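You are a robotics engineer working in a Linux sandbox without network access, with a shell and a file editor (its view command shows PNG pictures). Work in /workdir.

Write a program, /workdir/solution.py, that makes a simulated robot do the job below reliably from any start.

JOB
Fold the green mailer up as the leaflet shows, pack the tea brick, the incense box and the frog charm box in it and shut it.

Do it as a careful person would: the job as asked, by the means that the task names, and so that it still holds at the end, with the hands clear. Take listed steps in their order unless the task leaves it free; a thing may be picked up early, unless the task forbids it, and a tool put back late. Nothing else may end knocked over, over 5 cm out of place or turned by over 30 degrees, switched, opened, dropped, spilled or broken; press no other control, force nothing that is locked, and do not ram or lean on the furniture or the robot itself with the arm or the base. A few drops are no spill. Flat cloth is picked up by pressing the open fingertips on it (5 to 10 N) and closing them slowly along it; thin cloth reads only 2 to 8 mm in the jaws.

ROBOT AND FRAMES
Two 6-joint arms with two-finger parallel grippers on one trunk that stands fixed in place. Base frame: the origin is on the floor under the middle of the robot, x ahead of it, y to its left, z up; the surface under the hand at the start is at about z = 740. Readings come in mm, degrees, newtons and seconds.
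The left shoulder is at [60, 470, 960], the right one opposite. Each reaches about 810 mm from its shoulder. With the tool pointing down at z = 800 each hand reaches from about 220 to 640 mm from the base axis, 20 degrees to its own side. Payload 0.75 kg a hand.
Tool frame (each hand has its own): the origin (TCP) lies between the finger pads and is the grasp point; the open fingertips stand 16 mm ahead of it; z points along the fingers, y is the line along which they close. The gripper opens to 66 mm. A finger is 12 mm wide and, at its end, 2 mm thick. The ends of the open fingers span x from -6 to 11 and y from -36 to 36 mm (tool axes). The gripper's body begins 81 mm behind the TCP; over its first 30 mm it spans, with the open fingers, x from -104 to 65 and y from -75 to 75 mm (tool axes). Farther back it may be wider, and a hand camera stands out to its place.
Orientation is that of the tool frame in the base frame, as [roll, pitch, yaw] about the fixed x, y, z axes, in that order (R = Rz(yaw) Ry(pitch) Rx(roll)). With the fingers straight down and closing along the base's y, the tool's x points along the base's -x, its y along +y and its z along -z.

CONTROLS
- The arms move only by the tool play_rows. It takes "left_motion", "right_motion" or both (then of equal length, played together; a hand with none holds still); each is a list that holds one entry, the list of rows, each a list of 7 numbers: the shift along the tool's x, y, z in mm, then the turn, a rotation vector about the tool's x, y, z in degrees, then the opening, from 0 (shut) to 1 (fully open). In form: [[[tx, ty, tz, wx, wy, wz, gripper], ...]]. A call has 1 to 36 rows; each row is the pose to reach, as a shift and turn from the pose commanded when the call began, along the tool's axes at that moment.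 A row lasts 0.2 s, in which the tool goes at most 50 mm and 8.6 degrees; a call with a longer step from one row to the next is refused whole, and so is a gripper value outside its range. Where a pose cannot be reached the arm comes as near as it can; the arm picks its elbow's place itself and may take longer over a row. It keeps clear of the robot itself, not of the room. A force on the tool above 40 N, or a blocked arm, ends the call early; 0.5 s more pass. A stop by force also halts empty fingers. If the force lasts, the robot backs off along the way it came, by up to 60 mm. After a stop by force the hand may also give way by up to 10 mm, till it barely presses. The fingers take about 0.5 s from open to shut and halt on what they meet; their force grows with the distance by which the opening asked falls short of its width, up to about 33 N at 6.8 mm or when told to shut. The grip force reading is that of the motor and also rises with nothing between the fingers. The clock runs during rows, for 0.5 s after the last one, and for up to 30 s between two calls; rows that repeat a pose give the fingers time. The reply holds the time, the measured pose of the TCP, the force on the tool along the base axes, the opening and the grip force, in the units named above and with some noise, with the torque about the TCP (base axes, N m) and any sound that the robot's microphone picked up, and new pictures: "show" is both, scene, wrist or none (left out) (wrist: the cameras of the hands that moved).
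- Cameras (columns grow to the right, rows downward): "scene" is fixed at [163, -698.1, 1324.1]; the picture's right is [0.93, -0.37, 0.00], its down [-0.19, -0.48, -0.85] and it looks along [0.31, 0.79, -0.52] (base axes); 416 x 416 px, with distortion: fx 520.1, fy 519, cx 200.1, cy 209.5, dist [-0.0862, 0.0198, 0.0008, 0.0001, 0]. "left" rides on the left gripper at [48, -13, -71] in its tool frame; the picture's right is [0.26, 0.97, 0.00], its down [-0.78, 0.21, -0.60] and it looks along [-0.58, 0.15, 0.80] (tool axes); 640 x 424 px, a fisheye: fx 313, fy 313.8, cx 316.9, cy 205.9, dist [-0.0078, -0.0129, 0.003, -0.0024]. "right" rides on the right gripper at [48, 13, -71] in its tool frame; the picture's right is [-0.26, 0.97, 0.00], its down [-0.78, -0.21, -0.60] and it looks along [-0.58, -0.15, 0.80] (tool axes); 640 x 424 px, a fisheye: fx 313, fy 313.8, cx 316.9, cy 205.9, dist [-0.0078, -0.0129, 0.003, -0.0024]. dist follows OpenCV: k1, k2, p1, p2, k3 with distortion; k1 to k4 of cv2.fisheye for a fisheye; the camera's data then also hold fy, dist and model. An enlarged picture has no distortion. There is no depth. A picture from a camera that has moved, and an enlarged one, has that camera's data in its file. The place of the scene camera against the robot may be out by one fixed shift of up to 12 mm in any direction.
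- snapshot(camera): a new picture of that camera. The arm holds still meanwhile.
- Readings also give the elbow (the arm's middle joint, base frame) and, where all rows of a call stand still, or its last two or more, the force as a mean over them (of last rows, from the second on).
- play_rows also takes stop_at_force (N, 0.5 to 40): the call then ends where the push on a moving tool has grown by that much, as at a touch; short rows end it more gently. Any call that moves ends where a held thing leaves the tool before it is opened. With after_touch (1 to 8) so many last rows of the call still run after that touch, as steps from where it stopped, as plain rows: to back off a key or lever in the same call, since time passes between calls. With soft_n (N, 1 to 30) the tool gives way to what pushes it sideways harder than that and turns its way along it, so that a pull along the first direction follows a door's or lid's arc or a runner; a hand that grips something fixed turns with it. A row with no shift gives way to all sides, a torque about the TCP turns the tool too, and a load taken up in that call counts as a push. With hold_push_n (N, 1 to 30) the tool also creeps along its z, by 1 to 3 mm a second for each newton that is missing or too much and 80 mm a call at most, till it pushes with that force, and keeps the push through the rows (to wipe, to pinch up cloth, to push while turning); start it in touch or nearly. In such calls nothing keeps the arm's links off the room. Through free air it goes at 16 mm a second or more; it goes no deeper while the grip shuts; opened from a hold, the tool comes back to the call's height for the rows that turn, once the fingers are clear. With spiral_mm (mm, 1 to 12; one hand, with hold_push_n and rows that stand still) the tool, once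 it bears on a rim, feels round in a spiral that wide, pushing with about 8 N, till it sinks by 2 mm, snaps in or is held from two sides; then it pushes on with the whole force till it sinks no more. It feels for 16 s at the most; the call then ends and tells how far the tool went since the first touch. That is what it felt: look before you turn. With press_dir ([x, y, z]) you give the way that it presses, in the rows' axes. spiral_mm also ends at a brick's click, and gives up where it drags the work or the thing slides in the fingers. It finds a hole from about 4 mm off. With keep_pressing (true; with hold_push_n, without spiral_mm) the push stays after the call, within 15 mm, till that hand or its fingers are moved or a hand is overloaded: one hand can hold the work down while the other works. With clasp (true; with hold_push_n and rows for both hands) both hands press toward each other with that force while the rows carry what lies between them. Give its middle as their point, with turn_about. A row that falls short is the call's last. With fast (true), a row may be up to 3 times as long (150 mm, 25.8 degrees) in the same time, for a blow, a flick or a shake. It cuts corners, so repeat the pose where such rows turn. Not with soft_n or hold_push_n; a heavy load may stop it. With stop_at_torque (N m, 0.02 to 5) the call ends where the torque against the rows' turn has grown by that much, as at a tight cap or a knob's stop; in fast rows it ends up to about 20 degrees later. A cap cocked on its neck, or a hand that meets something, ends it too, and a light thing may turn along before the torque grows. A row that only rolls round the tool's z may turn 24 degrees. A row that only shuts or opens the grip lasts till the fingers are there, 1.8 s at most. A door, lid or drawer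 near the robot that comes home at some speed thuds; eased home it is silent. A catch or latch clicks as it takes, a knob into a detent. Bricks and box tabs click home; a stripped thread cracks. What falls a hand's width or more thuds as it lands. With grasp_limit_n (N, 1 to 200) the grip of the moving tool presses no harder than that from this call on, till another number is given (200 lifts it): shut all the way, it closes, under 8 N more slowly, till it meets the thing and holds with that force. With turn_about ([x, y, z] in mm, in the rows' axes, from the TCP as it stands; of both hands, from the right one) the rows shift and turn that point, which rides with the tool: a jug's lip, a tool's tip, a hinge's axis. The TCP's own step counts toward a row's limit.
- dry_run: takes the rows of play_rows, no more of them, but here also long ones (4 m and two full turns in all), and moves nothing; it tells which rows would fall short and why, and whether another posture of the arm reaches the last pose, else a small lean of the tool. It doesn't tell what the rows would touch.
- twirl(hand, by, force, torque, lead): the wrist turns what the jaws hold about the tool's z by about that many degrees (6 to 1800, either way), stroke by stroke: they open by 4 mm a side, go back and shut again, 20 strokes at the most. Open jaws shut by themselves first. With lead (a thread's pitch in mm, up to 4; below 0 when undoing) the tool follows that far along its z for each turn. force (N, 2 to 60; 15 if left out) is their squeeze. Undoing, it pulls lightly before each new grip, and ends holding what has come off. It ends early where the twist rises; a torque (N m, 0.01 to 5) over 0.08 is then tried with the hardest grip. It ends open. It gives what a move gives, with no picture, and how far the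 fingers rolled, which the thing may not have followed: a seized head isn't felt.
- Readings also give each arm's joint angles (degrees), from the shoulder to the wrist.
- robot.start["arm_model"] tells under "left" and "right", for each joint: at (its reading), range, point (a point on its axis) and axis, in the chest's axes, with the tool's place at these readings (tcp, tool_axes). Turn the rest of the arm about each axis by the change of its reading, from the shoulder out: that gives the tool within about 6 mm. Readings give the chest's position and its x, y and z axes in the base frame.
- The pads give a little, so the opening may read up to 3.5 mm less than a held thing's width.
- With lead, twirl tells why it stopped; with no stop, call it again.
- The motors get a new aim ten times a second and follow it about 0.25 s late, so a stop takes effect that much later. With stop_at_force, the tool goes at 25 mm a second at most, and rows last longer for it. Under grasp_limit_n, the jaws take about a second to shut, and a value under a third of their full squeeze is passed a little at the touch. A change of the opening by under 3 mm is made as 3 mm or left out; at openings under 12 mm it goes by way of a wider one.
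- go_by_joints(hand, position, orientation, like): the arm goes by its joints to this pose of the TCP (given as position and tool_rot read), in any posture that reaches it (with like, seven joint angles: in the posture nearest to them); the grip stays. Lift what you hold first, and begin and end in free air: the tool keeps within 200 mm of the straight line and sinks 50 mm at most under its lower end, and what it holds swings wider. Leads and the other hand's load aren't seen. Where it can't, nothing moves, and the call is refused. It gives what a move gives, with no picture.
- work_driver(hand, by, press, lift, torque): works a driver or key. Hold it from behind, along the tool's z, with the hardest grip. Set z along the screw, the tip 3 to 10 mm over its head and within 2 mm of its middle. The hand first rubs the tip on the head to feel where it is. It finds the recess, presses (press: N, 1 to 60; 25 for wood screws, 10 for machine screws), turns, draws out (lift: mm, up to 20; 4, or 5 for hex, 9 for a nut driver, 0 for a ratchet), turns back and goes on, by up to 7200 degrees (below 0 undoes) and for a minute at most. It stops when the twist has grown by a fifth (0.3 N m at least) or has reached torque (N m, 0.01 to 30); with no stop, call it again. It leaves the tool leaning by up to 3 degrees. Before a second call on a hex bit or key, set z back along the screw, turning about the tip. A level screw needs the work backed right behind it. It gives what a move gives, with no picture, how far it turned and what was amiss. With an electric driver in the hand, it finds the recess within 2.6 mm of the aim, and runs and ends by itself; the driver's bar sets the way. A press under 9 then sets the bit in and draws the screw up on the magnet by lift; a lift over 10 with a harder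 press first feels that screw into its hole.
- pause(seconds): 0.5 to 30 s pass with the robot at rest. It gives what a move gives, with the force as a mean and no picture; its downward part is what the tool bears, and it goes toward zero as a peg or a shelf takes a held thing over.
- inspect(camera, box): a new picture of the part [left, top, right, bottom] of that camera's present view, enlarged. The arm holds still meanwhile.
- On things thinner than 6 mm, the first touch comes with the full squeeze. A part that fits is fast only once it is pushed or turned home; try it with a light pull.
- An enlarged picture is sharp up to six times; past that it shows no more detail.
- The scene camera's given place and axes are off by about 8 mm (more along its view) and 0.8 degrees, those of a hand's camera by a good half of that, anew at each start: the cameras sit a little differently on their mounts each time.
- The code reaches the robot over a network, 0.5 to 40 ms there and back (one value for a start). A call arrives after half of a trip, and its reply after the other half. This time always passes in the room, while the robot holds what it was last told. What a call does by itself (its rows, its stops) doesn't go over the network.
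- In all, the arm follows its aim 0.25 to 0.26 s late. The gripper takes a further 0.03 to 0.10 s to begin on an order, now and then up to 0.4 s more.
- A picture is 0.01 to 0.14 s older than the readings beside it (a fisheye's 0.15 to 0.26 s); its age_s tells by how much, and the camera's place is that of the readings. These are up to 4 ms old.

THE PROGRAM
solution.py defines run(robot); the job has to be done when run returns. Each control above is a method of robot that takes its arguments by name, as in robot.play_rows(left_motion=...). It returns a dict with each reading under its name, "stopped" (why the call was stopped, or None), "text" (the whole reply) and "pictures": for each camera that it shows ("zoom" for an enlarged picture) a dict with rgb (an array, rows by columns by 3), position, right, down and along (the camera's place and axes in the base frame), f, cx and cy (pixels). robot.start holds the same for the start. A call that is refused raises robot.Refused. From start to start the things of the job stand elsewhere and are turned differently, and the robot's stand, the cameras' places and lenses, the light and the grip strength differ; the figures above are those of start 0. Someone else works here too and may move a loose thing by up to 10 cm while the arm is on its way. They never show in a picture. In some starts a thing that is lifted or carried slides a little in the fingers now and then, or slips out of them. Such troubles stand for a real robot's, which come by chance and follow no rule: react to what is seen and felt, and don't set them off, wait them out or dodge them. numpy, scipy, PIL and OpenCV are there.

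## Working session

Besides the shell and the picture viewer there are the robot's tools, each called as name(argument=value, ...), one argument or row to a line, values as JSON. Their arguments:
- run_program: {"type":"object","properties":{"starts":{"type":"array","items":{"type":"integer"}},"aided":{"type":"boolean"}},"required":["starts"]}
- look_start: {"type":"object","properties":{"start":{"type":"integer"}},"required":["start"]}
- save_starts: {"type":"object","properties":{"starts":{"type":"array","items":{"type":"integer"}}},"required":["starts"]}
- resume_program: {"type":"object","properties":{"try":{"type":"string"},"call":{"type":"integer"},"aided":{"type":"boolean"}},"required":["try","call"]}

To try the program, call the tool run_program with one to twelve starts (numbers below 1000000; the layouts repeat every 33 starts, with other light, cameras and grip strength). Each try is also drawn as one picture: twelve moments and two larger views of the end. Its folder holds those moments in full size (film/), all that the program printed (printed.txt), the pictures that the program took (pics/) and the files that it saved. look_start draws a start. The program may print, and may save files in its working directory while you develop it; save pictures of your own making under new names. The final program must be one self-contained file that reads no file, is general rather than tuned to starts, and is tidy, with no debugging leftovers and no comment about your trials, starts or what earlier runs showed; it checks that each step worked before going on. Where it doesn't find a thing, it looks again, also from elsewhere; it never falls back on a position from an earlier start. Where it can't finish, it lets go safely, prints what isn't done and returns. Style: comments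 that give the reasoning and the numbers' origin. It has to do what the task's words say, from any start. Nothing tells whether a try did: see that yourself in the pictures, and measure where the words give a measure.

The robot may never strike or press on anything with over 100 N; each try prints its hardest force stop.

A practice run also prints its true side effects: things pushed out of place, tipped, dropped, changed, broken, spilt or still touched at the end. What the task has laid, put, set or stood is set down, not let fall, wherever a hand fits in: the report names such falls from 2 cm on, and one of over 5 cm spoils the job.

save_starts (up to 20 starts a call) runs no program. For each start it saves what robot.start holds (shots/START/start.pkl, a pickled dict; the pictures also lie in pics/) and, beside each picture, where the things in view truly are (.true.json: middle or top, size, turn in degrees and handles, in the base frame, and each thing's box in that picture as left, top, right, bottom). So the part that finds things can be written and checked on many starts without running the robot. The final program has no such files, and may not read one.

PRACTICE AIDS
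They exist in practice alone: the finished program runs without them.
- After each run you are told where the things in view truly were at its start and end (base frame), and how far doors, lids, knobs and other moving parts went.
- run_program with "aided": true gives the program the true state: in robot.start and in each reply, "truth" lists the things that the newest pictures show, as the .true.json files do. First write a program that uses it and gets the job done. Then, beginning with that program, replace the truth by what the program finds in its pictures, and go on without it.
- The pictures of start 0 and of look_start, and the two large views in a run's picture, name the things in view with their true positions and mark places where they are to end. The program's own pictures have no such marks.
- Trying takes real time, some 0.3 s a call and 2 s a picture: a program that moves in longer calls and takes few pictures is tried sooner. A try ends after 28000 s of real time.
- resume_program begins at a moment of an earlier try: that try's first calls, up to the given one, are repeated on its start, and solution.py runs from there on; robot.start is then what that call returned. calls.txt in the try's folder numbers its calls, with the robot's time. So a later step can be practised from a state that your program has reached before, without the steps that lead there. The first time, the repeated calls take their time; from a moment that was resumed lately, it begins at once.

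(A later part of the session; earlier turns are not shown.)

resume_program(
  try="057_start22",
  call=333,
  aided=true,
)

```text
start 22: the program ran to its end; ended at 854 s after 43 calls; force stops 0; side effects: post box right side is still touched; picture: runs/059_start22/film.png
truly, at the start (base frame, mm): green mailer middle [340.0, 6.0, 741.0], turned -85.0 degrees; tea brick middle [444.0, 275.0, 748.0], turned 142.0 degrees; green mailer inside top [344.0, 7.0, 743.0], turned -85.0 degrees; incense box middle [358.0, -316.0, 748.0], turned 128.0 degrees; frog charm box middle [476.0, -252.0, 748.0], turned 73.0 degrees; green mailer left back ear middle [413.0, 120.0, 741.0], turned to 0.0 degrees (shut 90.0, open 0.0); green mailer left outer wall middle [329.0, 128.0, 741.0], turned to -0.0 degrees (shut 90.0, open 0.0); green mailer left wall top middle [326.0, 164.0, 741.0], turned to -0.0 degrees (shut 90.0, open 0.0); green mailer left inner wall middle [323.0, 200.0, 741.0], turned to -0.0 degrees (shut 90.0, open 0.0); green mailer left lid wing middle [496.0, 122.0, 741.0], turned to 0.0 degrees (shut 90.0, open 0.0); green mailer back wall middle [424.0, 14.0, 741.0], turned to -0.0 degrees (shut 90.0, open 0.0); green mailer left front ear middle [248.0, 106.0, 741.0], turned to -0.0 degrees (shut 90.0, open 0.0); green mailer lid middle [506.0, 21.0, 741.0], turned to -0.0 degrees (shut 90.0, open 0.0); green mailer front wall middle [257.0, -1.0, 741.0], turned to 0.0 degrees (shut 90.0, open 0.0); green mailer right inner wall middle [358.0, -188.0, 741.0], turned to -0.0 degrees (shut 90.0, open 0.0); green mailer tuck flap middle [584.0, 28.0, 741.0], turned to -0.0 degrees (shut 90.0, open 0.0)
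truly, at the end (base frame, mm): green mailer middle [395.0, 1.0, 742.0], turned -94.0 degrees; tea brick middle [444.0, 275.0, 748.0], turned 142.0 degrees; green mailer inside top [399.0, 1.0, 743.0], turned -94.0 degrees; incense box middle [358.0, -316.0, 748.0], turned 128.0 degrees; frog charm box middle [476.0, -252.0, 748.0], turned 73.0 degrees; green mailer right outer wall middle [385.0, -121.0, 741.0], turned to 0.1 degrees (shut 90.0, open 0.0); green mailer right wall top middle [382.0, -158.0, 741.0], turned to 0.2 degrees (shut 90.0, open 0.0); green mailer right front ear middle [346.0, -89.0, 778.0], turned to 68.8 degrees (shut 90.0, open 0.0); green mailer right back ear middle [433.0, -95.0, 779.0], turned to 69.1 degrees (shut 90.0, open 0.0); green mailer right inner wall middle [380.0, -193.0, 742.0], turned to -0.0 degrees (shut 90.0, open 0.0); green mailer left wall top middle [401.0, 86.0, 810.0], turned to 73.0 degrees (shut 90.0, open 0.0); green mailer left front ear middle [362.0, 89.0, 779.0], turned to 89.2 degrees (shut 90.0, open 0.0); green mailer front wall middle [334.0, 6.0, 773.0], turned to 71.1 degrees (shut 90.0, open 0.0); green mailer left inner wall middle [401.0, 82.0, 778.0], turned to 106.1 degrees (shut 90.0, open 0.0); green mailer left outer wall middle [402.0, 89.0, 775.0], turned to 89.4 degrees (shut 90.0, open 0.0); green mailer right lid wing middle [486.0, -108.0, 846.0], turned to 0.0 degrees (shut 90.0, open 0.0)
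truly, parts that move: green mailer left back ear turns from 90 (shut) to 0 (open) degrees: 0 at the start, 0 to 89.4 on the way, 89.1 at the end; green mailer left outer wall turns from 90 (shut) to 0 (open) degrees: -0 at the start, -0 to 89.8 on the way, 89.4 at the end; green mailer left wall top turns from 90 (shut) to 0 (open) degrees: -0 at the start, -0 to 87.1 on the way, 73 at the end; green mailer left inner wall turns from 90 (shut) to 0 (open) degrees: -0 at the start, -0 to 111 on the way, 106.1 at the end; green mailer left lid wing turns from 90 (shut) to 0 (open) degrees: 0 at the start, 0 to 0.1 on the way, 0.1 at the end; green mailer back wall turns from 90 (shut) to 0 (open) degrees: -0 at the start, -0 to 64.8 on the way, 64.8 at the end; green mailer left front ear turns from 90 (shut) to 0 (open) degrees: -0 at the start, -0 to 89.4 on the way, 89.2 at the end; green mailer lid turns from 90 (shut) to 0 (open) degrees: -0 at the start, -0 to 0.2 on the way, 0.2 at the end
touch at 0.5 82.7 72.2 miss 0.5 -0.3 2.2 F 1 -1 1 gap 0.0 25.7 | oF 1 -1 -1 | m 383.6 2.7 -0.3 0.0 front=66.7 FE+=89.1 BE+=89.1 S+=89.3 T+=79.0 I+=100.2 FE-=68.9 BE-=69.2
4 at 0.4 82.7 72.2 miss 0.4 -0.3 2.2 F -0 -1 2 gap 0.0 24.9 | oF 1 1 -0 | m 383.6 2.7 -0.3 0.0 
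! 341 ['heard: click']
8 at 0.4 82.7 72.0 miss 0.4 -0.3 2.0 F 1 -0 4 gap 0.0 25.0 | oF 0 -0 -0 | m 383.6 2.7 -0.3 0.0 T+=80.7 I+=98.6
12 at 0.4 82.7 72.0 miss 0.4 -0.3 2.0 F 2 -2 10 gap 0.0 24.8 | oF 1 0 -1 | m 383.4 2.7 -0.3 0.0 
16 at 0.3 83.0 71.9 miss 0.3 -0.0 1.9 F -0 2 10 gap 0.0 24.9 | oF 1 0 0 | m 383.4 2.9 -0.2 0.0 T+=82.0 I+=97.4
20 at -0.1 83.0 71.2 miss -0.1 -0.0 1.2 F 1 -0 15 gap 0.0 24.4 | oF 0 0 0 | m 383.4 2.9 -0.2 0.0 T+=85.4 I+=94.0
25 at 0.0 82.8 71.1 miss 0.0 -0.2 1.1 F -2 4 20 gap 0.0 25.0 | oF 0 0 -0 | m 383.4 2.9 -0.2 0.0 T+=87.1 I+=92.3
off at 2.5 82.6 131.0 miss 2.5 -0.4 1.0 F 1 -1 -1 gap 0.0 25.0 | oF 1 -0 0 | m 383.3 3.0 -0.3 0.0 
   choose (-90, 15) 21.6
   pin (0, -110) [-0.3  0.6 -0.7]
   press [ 5.  5. 24.]
pinch at -65.9 40.1 40.2 miss 0.7 0.1 0.6 F 1 -2 -3 gap 1.8 32.0 | oF 4 4 24 | m 384.6 3.9 -0.2 0.0 
0 at -65.5 39.9 41.2 miss -4.8 -0.1 -0.3 F -3 2 -1 gap 3.0 32.0 | oF 5 4 24 | m 384.6 3.9 -0.4 1.0 front=68.3 T+=85.4 I+=94.0
3 at -60.8 41.2 41.2 miss -6.3 1.2 -1.4 F -5 2 0 gap 6.1 31.8 | oF 5 5 23 | m 388.4 3.3 -2.2 1.0 front=70.0 T+=80.6 I+=98.7
6 at -56.2 41.9 39.8 miss -8.0 1.9 -2.9 F -7 6 1 gap 10.0 32.2 | oF 4 2 23 | m 392.4 2.0 -3.5 0.0 front=71.0 T+=76.6 I+=102.6
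9 at -54.8 41.4 40.1 miss -8.6 1.4 -2.5 F -8 8 1 gap 11.2 31.6 | oF 3 2 23 | m 393.8 0.9 -3.9 0.0 T+=73.9 I+=105.2
left at -50.0 39.6 112.0 miss 0.5 -0.4 3.2 F 1 -1 0 gap 33.2 0.1 | oF 3 1 24 | m 394.8 1.0 -4.5 0.0 T+=73.0 I+=106.1
end own 1,-0,3 oth 3,-3,-1 m 395 1 -4 0 |
```

```bash
cd /workdir/src
cat > lib.py <<'E'
def other_pts(b,arm): o=b.arms[-arm.sign]; return hand_points(*o.pose(o.goal),o.grip)
def hold_front(b,avoid,y=-55):
    arm=b.other; first=b.fold('front')
    def stroke(look,aside):
        def at(a,grip=0,depth=24): return b.riding('front',Pose((-117.8+depth,y,1.5),ry(-90)@upright(look,0,aside)),{'front':a}).moved(grip=grip)
        return [at(first,.5,-40),at(first,.5),at(first),at(first)],[at(a) for a in steps(first,91,3)]
    o={(l,a):stroke(l,a) for l in(90,-90) for a in(0,-12,-24,-36)}
    enter,pull=o[b.choose(arm,{k:sum(v,[]) for k,v in o.items()},['front',('front ear',-1),('back ear',-1)],avoid)]
    b.approach(arm,enter+pull); b.go(arm,*enter,speed=10); b.go(arm,*pull,*[pull[-1].moved(push=-10*UP)]*2,speed=4); b.expect({'front':91}); b.peek('front held')
def let_go(b,arm,grip=.5,back=70):
    p=b.aim(arm).moved(push=NONE); b.go(arm,p,p,*[p.moved(grip=grip)]*3,p.moved(-back*p.axes[:,2],grip=grip),speed=10)
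def hold_back(b,avoid):
    arm,ear=b.other,('back ear',-1); first,splay=b.fold('back'),b.fold(ear)
    def stroke(look,lean):
        poses=[]
        for angle in [first,*steps(first,92,4)]:
            shape={'back':angle,ear:splay}; across=b.placed(ear,shape)[0][:,2]; down=turn(lean*Y)@-UP; down=down-across*(down@across); down,across=down/norm(down),across*look
            poses.append(Pose(b.spot(ear,vec(WALL+25,-EAR-38,CARD/2),shape),np.c_[np.cross(across,down),across,down]))
        return [poses[0].moved(-70*poses[0].axes[:,2],grip=.5),poses[0].moved(grip=.5),poses[0],poses[0]],poses
    o={(l,a):stroke(l,a) for l in(1,-1) for a in(-36,-30,-22,-15)}
    enter,pull=o[b.choose(arm,{k:sum(v,[]) for k,v in o.items()},['back',ear,('front ear',-1)],avoid)]
    b.approach(arm,enter+pull); b.go(arm,*enter,speed=10); b.peek('ear'); b.go(arm,*pull,*[pull[-1].moved(push=-8*UP)]*2,speed=4); b.expect({'back':92}); b.peek('back held')
def roll_poses(b):
    inner=('inner',1); side,curl=b.fold(('side',1)),b.fold(('top',1))+b.fold(inner)
    def tip(side,curl,reach): return b.spot(inner,vec(0,INNER+reach,-1.5),{('side',1):side,('top',1):.5*curl,inner:.5*curl})
    def tool(lean): return turn(-12*Y)@upright(180,0,lean)
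    rise=[finger_at(tip(side+k*(90-side),curl+max(k,0)*(50-curl),40)+14*(1-k)*Y,tool(10+10*max(k,0)),Y) for k in [-.25,*steps(-.25,1,.1)]]
    rise=[rise[0].moved(vec(0,15,50)),*rise]; over=[]
    for curl in steps(50,176,5):
        point=tip(90,curl,np.interp(curl,(50,100,140,180),(40,36,40,44))); lean=np.interp(curl,(80,125),(20,0)); outside=SIDE+np.interp(curl,(85,115),(25,2.5))
        over.append(finger_at(point,tool(lean),Y,min((outside-point[1])/cos(lean)/66,1)))
    return rise+over[:5],over[5:]
def press_top(b,forces=(4,8,12,16,20)):
    b.locate(); p=Pose((0,83,70),turn(-12*Y)@upright(270,0,0))
    b.approach(b.own,[p.moved(40*UP),p]); b.go(b.own,p.moved(10*UP)); b.go(b.own,p,speed=2); b.peek('touch')
    for f in forces: b.go(b.own,*[p.moved(push=-f*UP)]*2); b.peek(f)
    b.lift_off(b.own); b.peek('off')
INNERF=Flap([('top',1),('inner',1)],('inner',1),(22,INNER_END))
E
cat > t3.py <<'E'
def trial(b):
    dry=hasattr(b,'acc')
    if dry: b.expect({'front':69,'back':67,('front ear',1):68,('back ear',1):68,('front ear',-1):68,('back ear',-1):68})
    b.face(1); b.scoop(INNERF,70,[(12,10)],9); b.locate(); b.raise_side(); b.lift_off(b.other,90*UP); b.stand_back(b.own); b.mark('side'); b.locate()
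    rise,over=roll_poses(b); hold_front(b,b.sweep(b.own,rise)); b.locate()
    rise,over=roll_poses(b); b.approach(b.own,rise+over); b.go(b.own,*rise[1:],speed=10); b.peek('risen'); b.show('risen')
    b.expect({('side',1):90,('top',1):40,('inner',1):35})
    let_go(b,b.other); b.peek('alone'); b.mark('alone'); b.locate()
    hold_back(b,b.sweep(b.own,[rise[-1]]+over)); b.show('back')
    b.go(b.own,*over,speed=10); b.peek('over')
    b.go(b.own,*[over[-1].moved(grip=0)]*3); b.peek('squeezed'); b.mark('squeezed')
    b.go(b.own,*[over[-1].moved(grip=.5)]*3); b.peek('open'); b.lift_off(b.own,90*UP); b.peek('lifted')
    press_top(b); let_go(b,b.other); b.peek('end'); b.show('end'); b.mark('one')
E
M=385,8,0 python3 dry.py t3.py; ST=056/ears4 ./mk.sh t3.py
```

```text
   choose (-90, 0) 32.0
   pin (12, 10) [ 0.2  0.1 -1. ]
rest       left ease/deck/hand/table [ 38 172  34  78] right ease/deck/hand/table [30 77 50 75]
   choose (90, -12) 27.638959075017375
   pin (10, -50) [ 0.2 -0.  -1. ]
   choose (90, -24) 5.566201271641845
risen      right ease/deck/hand/table [10 29 31 72] left ease/deck/hand/table [ 1 77  8 65]
   choose (-1, -22) 9.956021987947631
back       right ease/deck/hand/table [24 63 29 88]
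end        left ease/deck/hand/table [ 28  65  20 102] right ease/deck/hand/table [31 60 31 88]
cpu 4056_start22 ['ears4 255']
```

```bash
cd /workdir && ls && ls src && cat src/t3.py && cat src/lib.py
```

```text
__pycache__
dev
pics
runs
shots
solution.py
src
start0
tmp
a_math.py
b_arm.py
c_card.py
d_see.py
dry.py
e_move.py
f_job.py
g_fold.py
lib.py
mk.sh
t1.py
t2.py
t3.py
t4.py
z_dev.py
def trial(b):
    dry=hasattr(b,'acc')
    if dry: b.expect({'front':69,'back':67,('front ear',1):68,('back ear',1):68,('front ear',-1):68,('back ear',-1):68})
    b.face(1); b.scoop(INNERF,70,[(12,10)],9); b.locate(); b.raise_side(); b.lift_off(b.other,90*UP); b.stand_back(b.own); b.mark('side'); b.locate()
    rise,over=roll_poses(b); hold_front(b,b.sweep(b.own,rise)); b.locate()
    rise,over=roll_poses(b); b.approach(b.own,rise+over); b.go(b.own,*rise[1:],speed=10); b.peek('risen'); b.show('risen')
    b.expect({('side',1):90,('top',1):40,('inner',1):35})
    let_go(b,b.other); b.peek('alone'); b.mark('alone'); b.locate()
    hold_back(b,b.sweep(b.own,[rise[-1]]+over)); b.show('back')
    b.go(b.own,*over,speed=10); b.peek('over')
    b.go(b.own,*[over[-1].moved(grip=0)]*3); b.peek('squeezed'); b.mark('squeezed')
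    b.go(b.own,*[over[-1].moved(grip=.5)]*3); b.peek('open'); b.lift_off(b.own,90*UP); b.peek('lifted')
    press_top(b); let_go(b,b.other); b.peek('end'); b.show('end'); b.mark('one')
def other_pts(b,arm): o=b.arms[-arm.sign]; return hand_points(*o.pose(o.goal),o.grip)
def hold_front(b,avoid,y=-55):
    arm=b.other; first=b.fold('front')
    def stroke(look,aside):
        def at(a,grip=0,depth=24): return b.riding('front',Pose((-117.8+depth,y,1.5),ry(-90)@upright(look,0,aside)),{'front':a}).moved(grip=grip)
        return [at(first,.5,-40),at(first,.5),at(first),at(first)],[at(a) for a in steps(first,91,3)]
    o={(l,a):stroke(l,a) for l in(90,-90) for a in(0,-12,-24,-36)}
    enter,pull=o[b.choose(arm,{k:sum(v,[]) for k,v in o.items()},['front',('front ear',-1),('back ear',-1)],avoid)]
    b.approach(arm,enter+pull); b.go(arm,*enter,speed=10); b.go(arm,*pull,*[pull[-1].moved(push=-10*UP)]*2,speed=4); b.expect({'front':91}); b.peek('front held')
def let_go(b,arm,grip=.5,back=70):
    p=b.aim(arm).moved(push=NONE); b.go(arm,p,p,*[p.moved(grip=grip)]*3,p.moved(-back*p.axes[:,2],grip=grip),speed=10)
def hold_back(b,avoid):
    arm,ear=b.other,('back ear',-1); first,splay=b.fold('back'),b.fold(ear)
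    def stroke(look,lean):
        poses=[]
        for angle in [first,*steps(first,92,4)]:
            shape={'back':angle,ear:splay}; across=b.placed(ear,shape)[0][:,2]; down=turn(lean*Y)@-UP; down=down-across*(down@across); down,across=down/norm(down),across*look
            poses.append(Pose(b.spot(ear,vec(WALL+25,-EAR-38,CARD/2),shape),np.c_[np.cross(across,down),across,down]))
        return [poses[0].moved(-70*poses[0].axes[:,2],grip=.5),poses[0].moved(grip=.5),poses[0],poses[0]],poses
    o={(l,a):stroke(l,a) for l in(1,-1) for a in(-36,-30,-22,-15)}
    enter,pull=o[b.choose(arm,{k:sum(v,[]) for k,v in o.items()},['back',ear,('front ear',-1)],avoid)]
    b.approach(arm,enter+pull); b.go(arm,*enter,speed=10); b.peek('ear'); b.go(arm,*pull,*[pull[-1].moved(push=-8*UP)]*2,speed=4); b.expect({'back':92}); b.peek('back held')
def roll_poses(b):
    inner=('inner',1); side,curl=b.fold(('side',1)),b.fold(('top',1))+b.fold(inner)
    def tip(side,curl,reach): return b.spot(inner,vec(0,INNER+reach,-1.5),{('side',1):side,('top',1):.5*curl,inner:.5*curl})
    def tool(lean): return turn(-12*Y)@upright(180,0,lean)
    rise=[finger_at(tip(side+k*(90-side),curl+max(k,0)*(50-curl),40)+14*(1-k)*Y,tool(10+10*max(k,0)),Y) for k in [-.25,*steps(-.25,1,.1)]]
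    rise=[rise[0].moved(vec(0,15,50)),*rise]; over=[]
    for curl in steps(50,176,5):
        point=tip(90,curl,np.interp(curl,(50,100,140,180),(40,36,40,44))); lean=np.interp(curl,(80,125),(20,0)); outside=SIDE+np.interp(curl,(85,115),(25,2.5))
        over.append(finger_at(point,tool(lean),Y,min((outside-point[1])/cos(lean)/66,1)))
    return rise+over[:5],over[5:]
def press_top(b,forces=(4,8,12,16,20)):
    b.locate(); p=Pose((0,83,70),turn(-12*Y)@upright(270,0,0))
    b.approach(b.own,[p.moved(40*UP),p]); b.go(b.own,p.moved(10*UP)); b.go(b.own,p,speed=2); b.peek('touch')
    for f in forces: b.go(b.own,*[p.moved(push=-f*UP)]*2); b.peek(f)
    b.lift_off(b.own); b.peek('off')
INNERF=Flap([('top',1),('inner',1)],('inner',1),(22,INNER_END))
```

```bash
cd /workdir && wc -l src/*.py && cat src/g_fold.py
```

```text
   70 src/a_math.py
  154 src/b_arm.py
  116 src/c_card.py
  174 src/d_see.py
   29 src/dry.py
  225 src/e_move.py
   29 src/f_job.py
  438 src/g_fold.py
   38 src/lib.py
    4 src/t1.py
    8 src/t2.py
   13 src/t3.py
    9 src/t4.py
   73 src/z_dev.py
 1380 total
    # -- Helpers for all steps. Panels are named as for the left side: 1 is the own side, -1 the other.

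    def key(self, name):
        return name if isinstance(name, str) else (name[0], name[1] * self.side)

    def fold(self, name):
        return self.mailer.folds[self.key(name)]

    def expect(self, changes):
        self.mailer = self.mailer.changed({self.key(name): value for name, value in changes.items()})

    def placed(self, name, changes=()):
        return folded({**{panel: self.fold(panel) for panel in PANELS}, **dict(changes)})[name]

    def spot(self, name, point, changes=()):
        """Where a point of the flat blank's panel is, with the given creases changed."""
        axes, shift = self.placed(name, changes)
        return axes @ point + shift

    def riding(self, name, pose, changes=()):
        """A pose given against the flat blank's panel, carried along with it."""
        axes, shift = self.placed(name, changes)
        return Pose(axes @ pose.at + shift, axes @ pose.axes, pose.grip, axes @ pose.push)

    def standing(self):
        """Points on whatever stands up from the table."""
        cloud = np.vstack([self.mailer.cloud(), *self.things.values()])
        return cloud[cloud[:, 2] > TABLE + 8]

    def lift_off(self, arm, step=60 * UP):
        """Takes the force off, then the hand away."""
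        self.go(arm, self.aim(arm).moved(push=NONE))
        self.go(arm, self.aim(arm).moved(step / 5), self.aim(arm).moved(step), speed=10)

    def pin(self, points, stroke, shapes=(), force=24, stay=False):
        """The other hand pins the blank to the table, at the first of the points where it is clear of the own
        hand's stroke and of the shapes that the card will take."""
        if getattr(self, 'nopin', 0):
            return
        clouds = [self.mailer.changed({self.key(name): fold for name, fold in shape.items()}).cloud() for shape in shapes]
        avoid = np.vstack([self.sweep(self.own, stroke), self.standing(), *(c[c[:, 2] > TABLE + 8] for c in clouds)])
        held = self.aim(self.other)
        if held.push.any() and any(norm(held.at[:2] - point) < 12 for point in points):
            if hand_distance(*self.to_base(held), 0, avoid) > 15:
                return
        for arm in self.arms.values():
            if arm.push.any():
                self.lift_off(arm)
        if not stay:
            self.stand_back(self.own)
        for point in points:
            for pose in self.free_poses(self.other, vec(*point, CARD), avoid):
                down = [pose.moved(height * UP) for height in (50, 12, 0)]
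                if self.is_free(self.other, down):
                    self.report('pin', point, pose.axes[:, 2])
                    self.approach(self.other, down)
                    self.go(self.other, down[1], speed=10)
                    self.go(self.other, down[2], speed=2)
                    self.press(self.other, force)
                    return
        raise Trouble('no place to hold the blank')

    def press(self, arm, force):
        """Leans on what lies under the hand."""
        arm.goal = arm.q.copy()
        self.play({arm: [(arm.goal, arm.grip, -k * force * UP) for k in (.5, 1)]})
        if abs(arm.force[2] - force) > 4:
            self.play({arm: [(arm.goal, arm.grip, arm.push + np.clip(arm.force[2] - force, -8, 8) * UP)]})
        self.report('press', (self.frame.T @ arm.force).round())

    def is_free(self, arm, stroke, need=6):
        """Whether the arm can make the stroke at ease, and without touching anything that stands."""
        ease, rows = self.rehearse(arm, stroke)
        cloud = self.obstacles(arm)
        cloud = cloud[cloud[:, 2] > TABLE + 8]
        return ease > 15 and all(hand_distance(*arm.pose(q), grip, cloud) > need for q, grip, _ in rows)

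    def stand_back(self, arm):
        self.swing(arm, vec(25, -5, 105, 0, 65, 0), arm.grip)

    def slide(self, x, y, yaw):
        """Both hands press on the blank and slide it to a new place."""
        self.face(1)
        step, spin = self.frame.T @ (vec(x, y, TABLE) - self.mailer.origin), wrap(yaw - self.mailer.yaw)
        shares = np.r_[0, steps(0, 1, 1 / max(norm(step) / 8, abs(spin) / 2.5, 1))]
        strokes = []
        for arm in (self.own, self.other):
            options = []
            flat = self.fold('back') < 5
            places = [(0, 115), (40, 115), (85, 115), (170, 115)] if flat else [(-10, 145), (-10, 110), (-10, 70)]
            for (along, out), look, lean, ahead in itertools.product(places, (-90, -45, 0, 45), (10, 24), (0, -12)):
                axes = rz(-self.mailer.yaw) @ upright(look * arm.sign, ahead, lean * arm.sign)
                stroke = [Pose(rz(spin * k) @ vec(along, out * arm.sign, CARD + 1) + step * k,
                               axes if flat else rz(spin * k + self.mailer.yaw) @ axes) for k in shares]
                ease, rows = self.rehearse(arm, [stroke[0].moved(70 * UP), *stroke[::3], stroke[-1].moved(60 * UP)])
                if rows and (flat or self.is_free(arm, [stroke[0].moved(70 * UP), stroke[0]], 8)):
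                    deck = min(deck_distance(hand_points(*arm.pose(q), 0)) for q, _, _ in rows)
                    options.append((min(ease, deck - 5, 28) - along / 100 + out / 100 + ahead / 10, stroke))
            if not options or max(score for score, _ in options) < 10:
                raise Trouble('the blank lies out of reach')
            strokes.append(max(options, key=lambda option: option[0])[1])
            self.approach(arm, [strokes[-1][0].moved(70 * UP), *strokes[-1]])
        self.go_both(*([s[0].moved(9 * UP)] for s in strokes), speed=10)
        self.go_both(*([s[0].moved(-2 * UP), s[0].moved(push=-13 * UP)] for s in strokes), speed=2)
        # The table's friction would hold the soft arms back: it is fed forward.
        self.go_both(*([b.moved(push=arm.push + 5 * (b.at - a.at) / max(norm(b.at - a.at), 1)) for a, b in zip(s, s[1:])]
                       for s, arm in zip(strokes, self.arms.values())))
        self.go_both(*([s[-1].moved(push=-6 * UP), s[-1], s[-1], s[-1].moved(60 * UP)] for s in strokes), speed=8)
        self.mailer = self.mailer.changed({'x': x, 'y': y, 'yaw': yaw})

    # -- Folding panels that lie flat

    def choose(self, arm, strokes, without=None, avoid=np.zeros((0, 3))):
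        """Of the named strokes, the one that leaves the arm most room: at its joints, from deck and table, and
        from what stands of the mailer, save the panels in `without`."""
        cloud = np.zeros((0, 3)) if without is None else self.mailer.cloud([self.key(name) for name in without])
        cloud = cloud[cloud[:, 2] > TABLE + 8]

        def room(stroke):
            ease, rows = self.rehearse(arm, stroke)
            for q, grip, _ in (rows or [])[::2]:
                points = hand_points(*arm.pose(q), grip)
                ease = min(ease, deck_distance(points) + 5, points[-len(BODY_POINTS):, 2].min() - TABLE + 10,
                           hand_distance(*arm.pose(q), grip, cloud) + 12,
                           hand_distance(*arm.pose(q), grip, avoid) - 8)
            return ease
        scores = {stance: min(room(stroke), 32) - abs(stance[1]) / 5 for stance, stroke in strokes.items()}
        self.report('choose', max(scores, key=scores.get), max(scores.values()))
        return max(scores, key=scores.get)

    def shaped(self, shape):
        return self.mailer.changed({self.key(name): fold for name, fold in shape.items()})

    def poke(self, arm, moments, avoid=(), grip=0):
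        """Poses of the fingertips at the moments (point, shape of the mailer), in the one stance that leaves most
        room: from the card, but for the last 25 mm of the fingers, and from deck, table and the joints' stops."""
        others = np.vstack([np.zeros((0, 3)), *avoid, *self.things.values()])
        clouds = []
        for point, shape in moments:
            cloud = self.shaped(shape).cloud()
            clouds.append(cloud[np.linalg.norm(cloud - self.mailer.origin - self.frame @ point, axis=1) > 25])
        best = (0, None)
        for lean, way, look in itertools.product((0, 15, 30, 42, 54, 66, 78), range(0, 360, 20), range(0, 360, 30)):
            axes = rz(way) @ upright(look, lean)
            if any(axes[:, 2] @ (b - a) < .15 * norm(b - a) for (a, _), (b, _) in zip(moments, moments[1:])):
                continue
            poses = [Pose(point, axes, grip) for point, _ in moments]
            poses.insert(0, poses[0].moved(-50 * axes[:, 2]))
            score = 30 - lean / 30
            for pose, cloud in zip(poses[::-1], clouds[::-1] + clouds[:1]):
                tcp, _ = at = self.to_base(pose)
                score = min(score, max(map(arm.ease, arm.postures(*at)), default=0) - lean / 30)
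                if score > best[0]:
                    points = hand_points(*at, grip)
                    score = min(score, deck_distance(points), points[-len(BODY_POINTS):, 2].min() - TABLE + 5,
                                3 * hand_distance(*at, grip, cloud) - lean / 30, hand_distance(*at, grip, others) - 10)
                if score <= best[0]:
                    break
            else:
                best = (score, poses, (lean, way, look))
        if not best[1]:
            raise Trouble(f'the {arm.name} hand has no room to work')
        self.report('poke', arm.name, best[0], best[2])
        return best[1]

    def rim(self, flap, angle, height=0.):
        """The flap's edge, on its outer face, with the creases bent by `angle` in all."""
        changes = {name: self.fold(name) + give * min(angle / 10, 1) for name, give in flap.gives.items()}
        changes.update(dict.fromkeys(flap.creases, angle / len(flap.creases)))
        return self.spot(flap.panel, vec(*flap.edge, height), changes)

    def scoop(self, flap, top, hold, preload):
        """Lifts a flap that lies flat. One finger is set on the table beside its cut edge, and the jaws press it
        against that edge with a limited force, so that friction carries the edge up."""
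        arm, way = self.own, flap.way

        def rise(angle):
            return self.rim(flap, angle, CARD / 2) - self.rim(flap, 0, CARD / 2)

        beside = vec(*flap.edge, 0) + 7 * way
        path = [60 * UP, NONE, rise(top / 2), rise(top), rise(top) + 40 * UP]
        strokes = {stance: [finger_at(beside + step, flap.tool(stance, 10), -way) for step in path]
                   for stance in itertools.product((90, -90), (0, 12, -12, 24, -24))}
        stroke = strokes[self.choose(arm, strokes)]
        self.pin(hold, stroke, force=26)
        self.locate()
        self.approach(arm, stroke)
        self.go(arm, stroke[1].moved(12 * UP), speed=10)
        self.go(arm, stroke[1].moved(-UP), speed=2)
        self.press(arm, 8)
        # The leaning jaw climbs as it closes, and would slip off the top of the edge: it is kept pressed down.
        holder, start = self.aim(self.other), self.aim(arm).moved(grip=0)
        self.go(arm, *[start.moved(push=-10 * UP - 3 * way * k) for k in (0, 0, 0, .5, 1, 1, 1)], grasp_limit_n=3)
        start = start.moved(-(66 - arm.gap) / 2 * sin(10) * UP)
        # The table holds the blank with only a quarter of the holder's force, so the holder pushes back.
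        self.go(self.other, holder.moved(push=holder.push + .6 * preload * way))
        self.go(arm, *[start.moved(push=-10 * UP - preload * way * k) for k in (.5, .75, 1, 1)], grasp_limit_n=.6 * preload)
        self.peek('loaded')
        lever = norm(rise(60))
        angles = np.cumsum(np.minimum(np.arange(60) / 2, 4)) * 57.3 / lever  # a gentle start, then 4 mm a row
        self.go(arm, *(start.moved(rise(a), push=min(a / 4, 2.5) * flap.along(a + 90) - preload * flap.along(a))
                       for a in [*angles[angles < top], top]))
        self.peek('up')
        self.go_both([self.aim(arm).moved(push=NONE, grip=1)] * 3, [holder])
        self.go(arm, stroke[-1], speed=10, grasp_limit_n=200)
        self.bent(flap, top)

    def bent(self, flap, top):
        self.expect(dict.fromkeys(flap.creases, set_after(top / len(flap.creases))))
        self.report_view('rest')

    def behind(self, flap, look, angle, lean, depth, grip):
        """A finger behind the flap, its tip `depth` past the edge. Till the flap leans away from the finger, its
        edge bears on the finger's face: the pad, or with the jaws shut the flank, which tapers by 25 degrees."""
        face = 90 - lean + (0 if grip else 25)
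        tip = self.rim(flap, angle) - depth * flap.along(max(face, angle))
        tip[2] = max(tip[2], 6)
        return finger_at(tip, flap.tool(look, lean), -flap.way, grip)

    def cam(self, flap, stance, angles, leans, depth, grip):
        """Poses that take a raised flap through the angles by its edge. `leans` pairs angles with the hand's lean."""
        poses = [self.behind(flap, stance, a, np.interp(a, *leans), depth, grip) for a in angles]
        start = poses[0].moved(10 * flap.way)
        return [start.moved(50 * UP), start, *poses]

    def arc(self, flap, stance, keys, grip=0):
        """Poses of a fingertip on a flap's outer face, through keys of distance from the crease, angle and lean."""
        crease = PANELS[flap.creases[0]][2]
        hinge = vec(*flap.edge, CARD / 2) * (1 - np.abs(flap.way)) + crease * flap.way
        keys = np.array(keys, float)
        keys = [keys[0]] + [a + k * (b - a) for a, b in zip(keys, keys[1:]) for k in steps(0, 1, 5 / max(abs(b - a)[1], 5))]
        return [finger_at(hinge + radius * flap.along(angle) + 2.5 * flap.along(angle - 90), flap.tool(stance, lean),
                          -flap.way, grip) for radius, angle, lean in keys]

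    def push_over(self, flap, top, hold, looks, stroke_for):
        """Bends a flap over to `top` with the stroke, in the stance that suits it best."""
        strokes = {stance: stroke_for(stance) for stance in itertools.product(looks, (0, 12, -12, 24, -24))}
        stance = self.choose(self.own, {stance: sum(parts, []) for stance, parts in strokes.items()})
        parts = strokes[stance]
        if hold:
            shapes = [dict.fromkeys(flap.creases, a / len(flap.creases)) for a in steps(0, top + 6, 15)]
            self.pin(hold, sum(parts, []), shapes)
        self.locate()
        self.approach(self.own, sum(parts, []))
        for part in parts:
            self.go(self.own, *part, speed=12)
            self.peek('part')
        self.bent(flap, top)

    def lift_by(self, flap, crease, top, holds, last_lean):
        """Pinches a raised flap and pulls the panels that it hangs on up by it, about `crease`."""
        arm, first = self.own, sum(map(self.fold, flap.creases)) - 10
        bent = {name: 80 / len(flap.creases) for name in flap.creases}
        parent, _, distance, _ = PANELS[flap.creases[0]]
        joint = vec(*flap.edge, CARD / 2) * (1 - np.abs(flap.way)) + distance * flap.way
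        grasp = self.spot(flap.panel, vec(*flap.edge, CARD / 2) - 24 * flap.way, bent) - self.spot(parent, joint)
        shapes = [{crease: a, **{name: max(80 - a, 0) / len(flap.creases) for name in flap.creases}}
                  for a in [0, *steps(0, top, 5)]]

        def strokes(stance):
            grab = self.cam(flap, stance, [first, *steps(first, 80, 4)], [(30, 80), (22, 10)], 24, .7)
            pull = []
            for shape in shapes:
                lean = np.interp(shape[crease], (0, top / 2, top), (10, 5, last_lean))
                spin = turn(np.cross(UP, flap.way) * (lean - 10))
                pull.append(Pose(self.spot(parent, joint, shape) + spin @ grasp, flap.tool(stance, lean)))
            return grab, pull
        options = {stance: strokes(stance) for stance in itertools.product((90, -90), (0, 12, -12, 24, -24))}
        grab, pull = options[self.choose(arm, {stance: a + b for stance, (a, b) in options.items()})]
        self.pin(holds[0], grab)
        self.approach(arm, grab + pull)
        self.go(arm, *grab[1:], speed=10)
        self.peek('cam')
        self.go(arm, *[finger_at(pull[0].at + 1.5 * flap.way, pull[0].axes, -flap.way, g) for g in (.6, .5, .4, .3, .2, .1, 0, 0)])
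        self.expect(bent)
        self.peek('pinched')
        self.pin(holds[1], pull, shapes[::3], stay=True)
        self.go(arm, *pull, speed=12)
        self.peek('pulled')
        self.report_view('pulled')
        rest = pull[int(len(pull) * .6)]
        self.go(arm, *pull[:int(len(pull) * .6):-1], rest, rest.moved(grip=.8), rest.moved(grip=.8))
        self.go(arm, rest.moved(60 * UP, grip=.8))
        self.expect({**dict.fromkeys(flap.creases, 15), crease: set_after(top)})
        self.report_view('rest')

    def fold_ear(self, wall, top):
        """Sweeps an ear in with the shut hand, which lies well over to pass under the lid's wing."""
        arm, ear, way = self.own, (wall + ' ear', 1), PANELS[wall][1][0]
        self.locate()

        def stroke_for(look):
            poses = []
            for angle in [-35, *steps(-35, top, 6)]:
                shape = {ear: angle, wall: np.interp(angle, (-10, 50), (self.fold(wall), 88))}
                heading = np.interp(angle, (0, 70, top), (-25, 0, 12)) * way
                poses.append(Pose(self.spot(ear, vec(way * (WALL + 27), EAR + 33, -2), shape),
                                  rz(heading) @ upright(look, 0, np.interp(angle, (60, top), (55, 45)))))
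            leave = poses[:-int((top - 50) / 6):-1]
            return [poses[0].moved(-60 * poses[0].axes[:, 2]), *poses], leave + [leave[-1].moved(vec(0, 40, 40))]
        options = {(look, 0): stroke_for(look) for look in range(0, 360, 30)}
        look = self.choose(arm, {look: a + b for look, (a, b) in options.items()}, ['front', 'back', ear])
        push, leave = options[look]
        self.pin([(0, -40), (0, -110), (0, -140)], push + leave)
        self.approach(arm, push + leave)
        self.go(arm, *push[:len(push) // 2], speed=10)
        self.peek('half')
        self.go(arm, *push[len(push) // 2:], speed=10)
        self.peek('in')
        self.report_view('in')
        self.go(arm, *leave)
        self.expect({ear: set_after(top)})
        self.report_view('rest')

    def raise_side(self):
        """Pushes the side's three panels up by their end, till the outer wall has swept the ears in."""
        keys = [('side', 1), ('top', 1), ('inner', 1)]
        flap, now = Flap(keys, ('inner', 1), (22, INNER_END)), vec(*map(self.fold, keys))
        path = [now + k * (vec(90, 25, 25) - now) * [k, 1, 1] for k in [0, *steps(0, 1, .04)]]

        def stroke(stance):
            poses = []
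            for folds in path:
                lean = np.interp(sum(folds), (40, 140), (24, 15))
                tip = self.spot(flap.panel, vec(*flap.edge, 0), dict(zip(keys, folds)))
                tip = tip - 26 * flap.along(max(90 - lean, sum(folds)))
                poses.append(finger_at(np.maximum(tip, (-99, 0, 7)), flap.tool(stance, lean), -Y, np.interp(sum(folds), (90, 120), (1, .5))))
            start = poses[0].moved(22 * Y)
            away = poses[len(poses) * 6 // 10].moved(15 * Y)
            return [[start.moved(50 * UP), start, *poses[:14]], poses[14:], poses[:len(poses) * 6 // 10:-1] + [away, away.moved(60 * UP)]]
        strokes = {stance: stroke(stance) for stance in itertools.product((90, -90), (0, 12, -12, 24, -24))}
        parts = strokes[self.choose(self.own, {stance: sum(parts, []) for stance, parts in strokes.items()}, ['front', 'back', ('front ear', 1), ('back ear', 1), *keys])]
        self.pin([(12, 10), (10, -20), (10, -50)], sum(parts, []), [dict(zip(keys, path[-1]))])
        self.approach(self.own, sum(parts, []))
        for part in parts:
            self.go(self.own, *part, speed=12)
            self.peek('part')
        self.expect(dict(zip(keys, (43, 12, 12))))

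    def roll(self):
        """Pushes the side wall up and its inner wall over and down, with one finger on each."""
        arm, inner = self.own, ('inner', 1)
        side, curl = self.fold(('side', 1)), self.fold(('top', 1)) + self.fold(inner)

        def tip(side, curl, reach):
            return self.spot(inner, vec(0, INNER + reach, -1.5), {('side', 1): side, ('top', 1): .4 * curl, inner: .6 * curl})

        def tool(lean):
            return turn(-12 * Y) @ upright(180, 0, lean)
        rise = [finger_at(tip(side + k * (90 - side), curl + max(k, 0) * (50 - curl), 40) + 14 * (1 - k) * Y,
                          tool(10 + 10 * max(k, 0)), Y)
                for k in [-.25, *steps(-.25, 1, .1)]]
        rise = [rise[0].moved(vec(0, 15, 50)), *rise]
        over = []
        for curl in steps(50, 176, 5):
            point = tip(90, curl, np.interp(curl, (50, 100, 140, 180), (40, 36, 40, 44)))
            lean = np.interp(curl, (80, 125), (20, 0))
            outside = SIDE + np.interp(curl, (85, 115), (25, 2.5))
            over.append(finger_at(point, tool(lean), Y, min((outside - point[1]) / cos(lean) / 66, 1)))
        self.pin([(0, -60), (0, -110), (0, -140)], rise + over)
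        self.approach(arm, rise + over)
        self.go(arm, *rise[1:], *over, speed=10)
        self.peek('over')
        self.go(arm, *[over[-1].moved(grip=0)] * 3, grasp_limit_n=8)
        self.peek('squeezed')
        self.go(arm, *[over[-1].moved(grip=0, push=-10 * UP)] * 3)
        self.expect({('side', 1): 90, ('top', 1): 72, inner: 108, ('front ear', 1): 90, ('back ear', 1): 90})

    def stand_wall(self, wall):
        """Turns a leaning wall upright by its free ear. The pull on the ear is downward, so it does not spin the box."""
        arm, ear, way = self.own, (wall + ' ear', 1), PANELS[wall][1][0]
        self.locate()
        first, splay = self.fold(wall), self.fold(ear)

        def stroke(look, lean):
            poses = []
            for angle in [first, *steps(first, 94, 4)]:
                shape = {wall: angle, ear: splay}
                across = self.placed(ear, shape)[0][:, 2]
                down = turn(lean * Y) @ -UP
                down = down - across * (down @ across)
                down, across = down / norm(down), across * look
                poses.append(Pose(self.spot(ear, vec(way * (WALL + 22), EAR + 38, CARD / 2), shape),
                                  np.c_[np.cross(across, down), across, down]))
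            return ([poses[0].moved(-70 * poses[0].axes[:, 2], grip=.5), poses[0].moved(grip=.5)], poses,
                    [poses[-1].moved(grip=.4)] * 2 + [poses[-1].moved(-60 * poses[-1].axes[:, 2], grip=.4)])
        options = {(look, lean): stroke(look, lean) for look in (1, -1) for lean in (-30, -22, -15, -8, 0, 10)}
        best = self.choose(arm, {stance: sum(parts, []) for stance, parts in options.items()},
                           [wall, ear, ('front ear', 1), ('back ear', 1)], hand_points(*self.other.pose(self.other.goal), self.other.grip))
        enter, pull, leave = options[best]
        self.approach(arm, enter + pull + leave)
        self.go(arm, *enter, pull[0], pull[0], speed=10)
        self.peek('pinch')
        self.go(arm, *pull, *[pull[-1].moved(push=-8 * UP)] * 2, speed=4)
        self.peek('pulled')
        self.go(arm, *leave, speed=10)
        self.peek('left')
        self.expect({wall: 90})

    def raise_back(self, top):
        flap = Flap(['back'], 'back', (LID, -35))
        first = self.fold('back') - 5
        over = [(56, first, 62), (56, 75, 56), (56, 100, 35), (56, 135, 10), (56, top, 0)]

        def stroke(stance):
            poses = self.arc(flap, stance, over)
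            away = [poses[0].moved(vec(90, 0, 30)), poses[0].moved(vec(40, 0, 0))]
            return [away + poses, poses[::-1] + away[::-1]]
        self.push_over(flap, top, [(0, -145), (0, -152)], (0, 20, -20, 45, -45, 90, -90), stroke)

    def raise_front(self, top):
        flap = Flap(['front'], 'front', (-117.8, -55))
        first = self.fold('front') - 10

        def stroke(stance):
            leans = [(60, 110, 135, 165), (12, 18, 28, 35)]
            lift = self.cam(flap, stance, [first, *steps(first, first + 12, 2), *steps(first + 12, 100, 4)], leans, 14, 1)
            over = [(54, 104, 18), (54, 135, 28), (54, top, 35)]
            back = self.arc(flap, stance, over[::-1] + [(54, 65, 18)], .45)
            return [lift, self.arc(flap, stance, over, .45), back + [back[-1].moved(60 * UP)]]
        self.push_over(flap, top, [(0, -145), (10, -152)], (90, -90), stroke)

    def mark(self, tag):
        pass

    def peek(self, tag):
        pass

    def report(self, *words):
        pass

    def report_view(self, tag):
        pass

    def locate(self):
        pass
```

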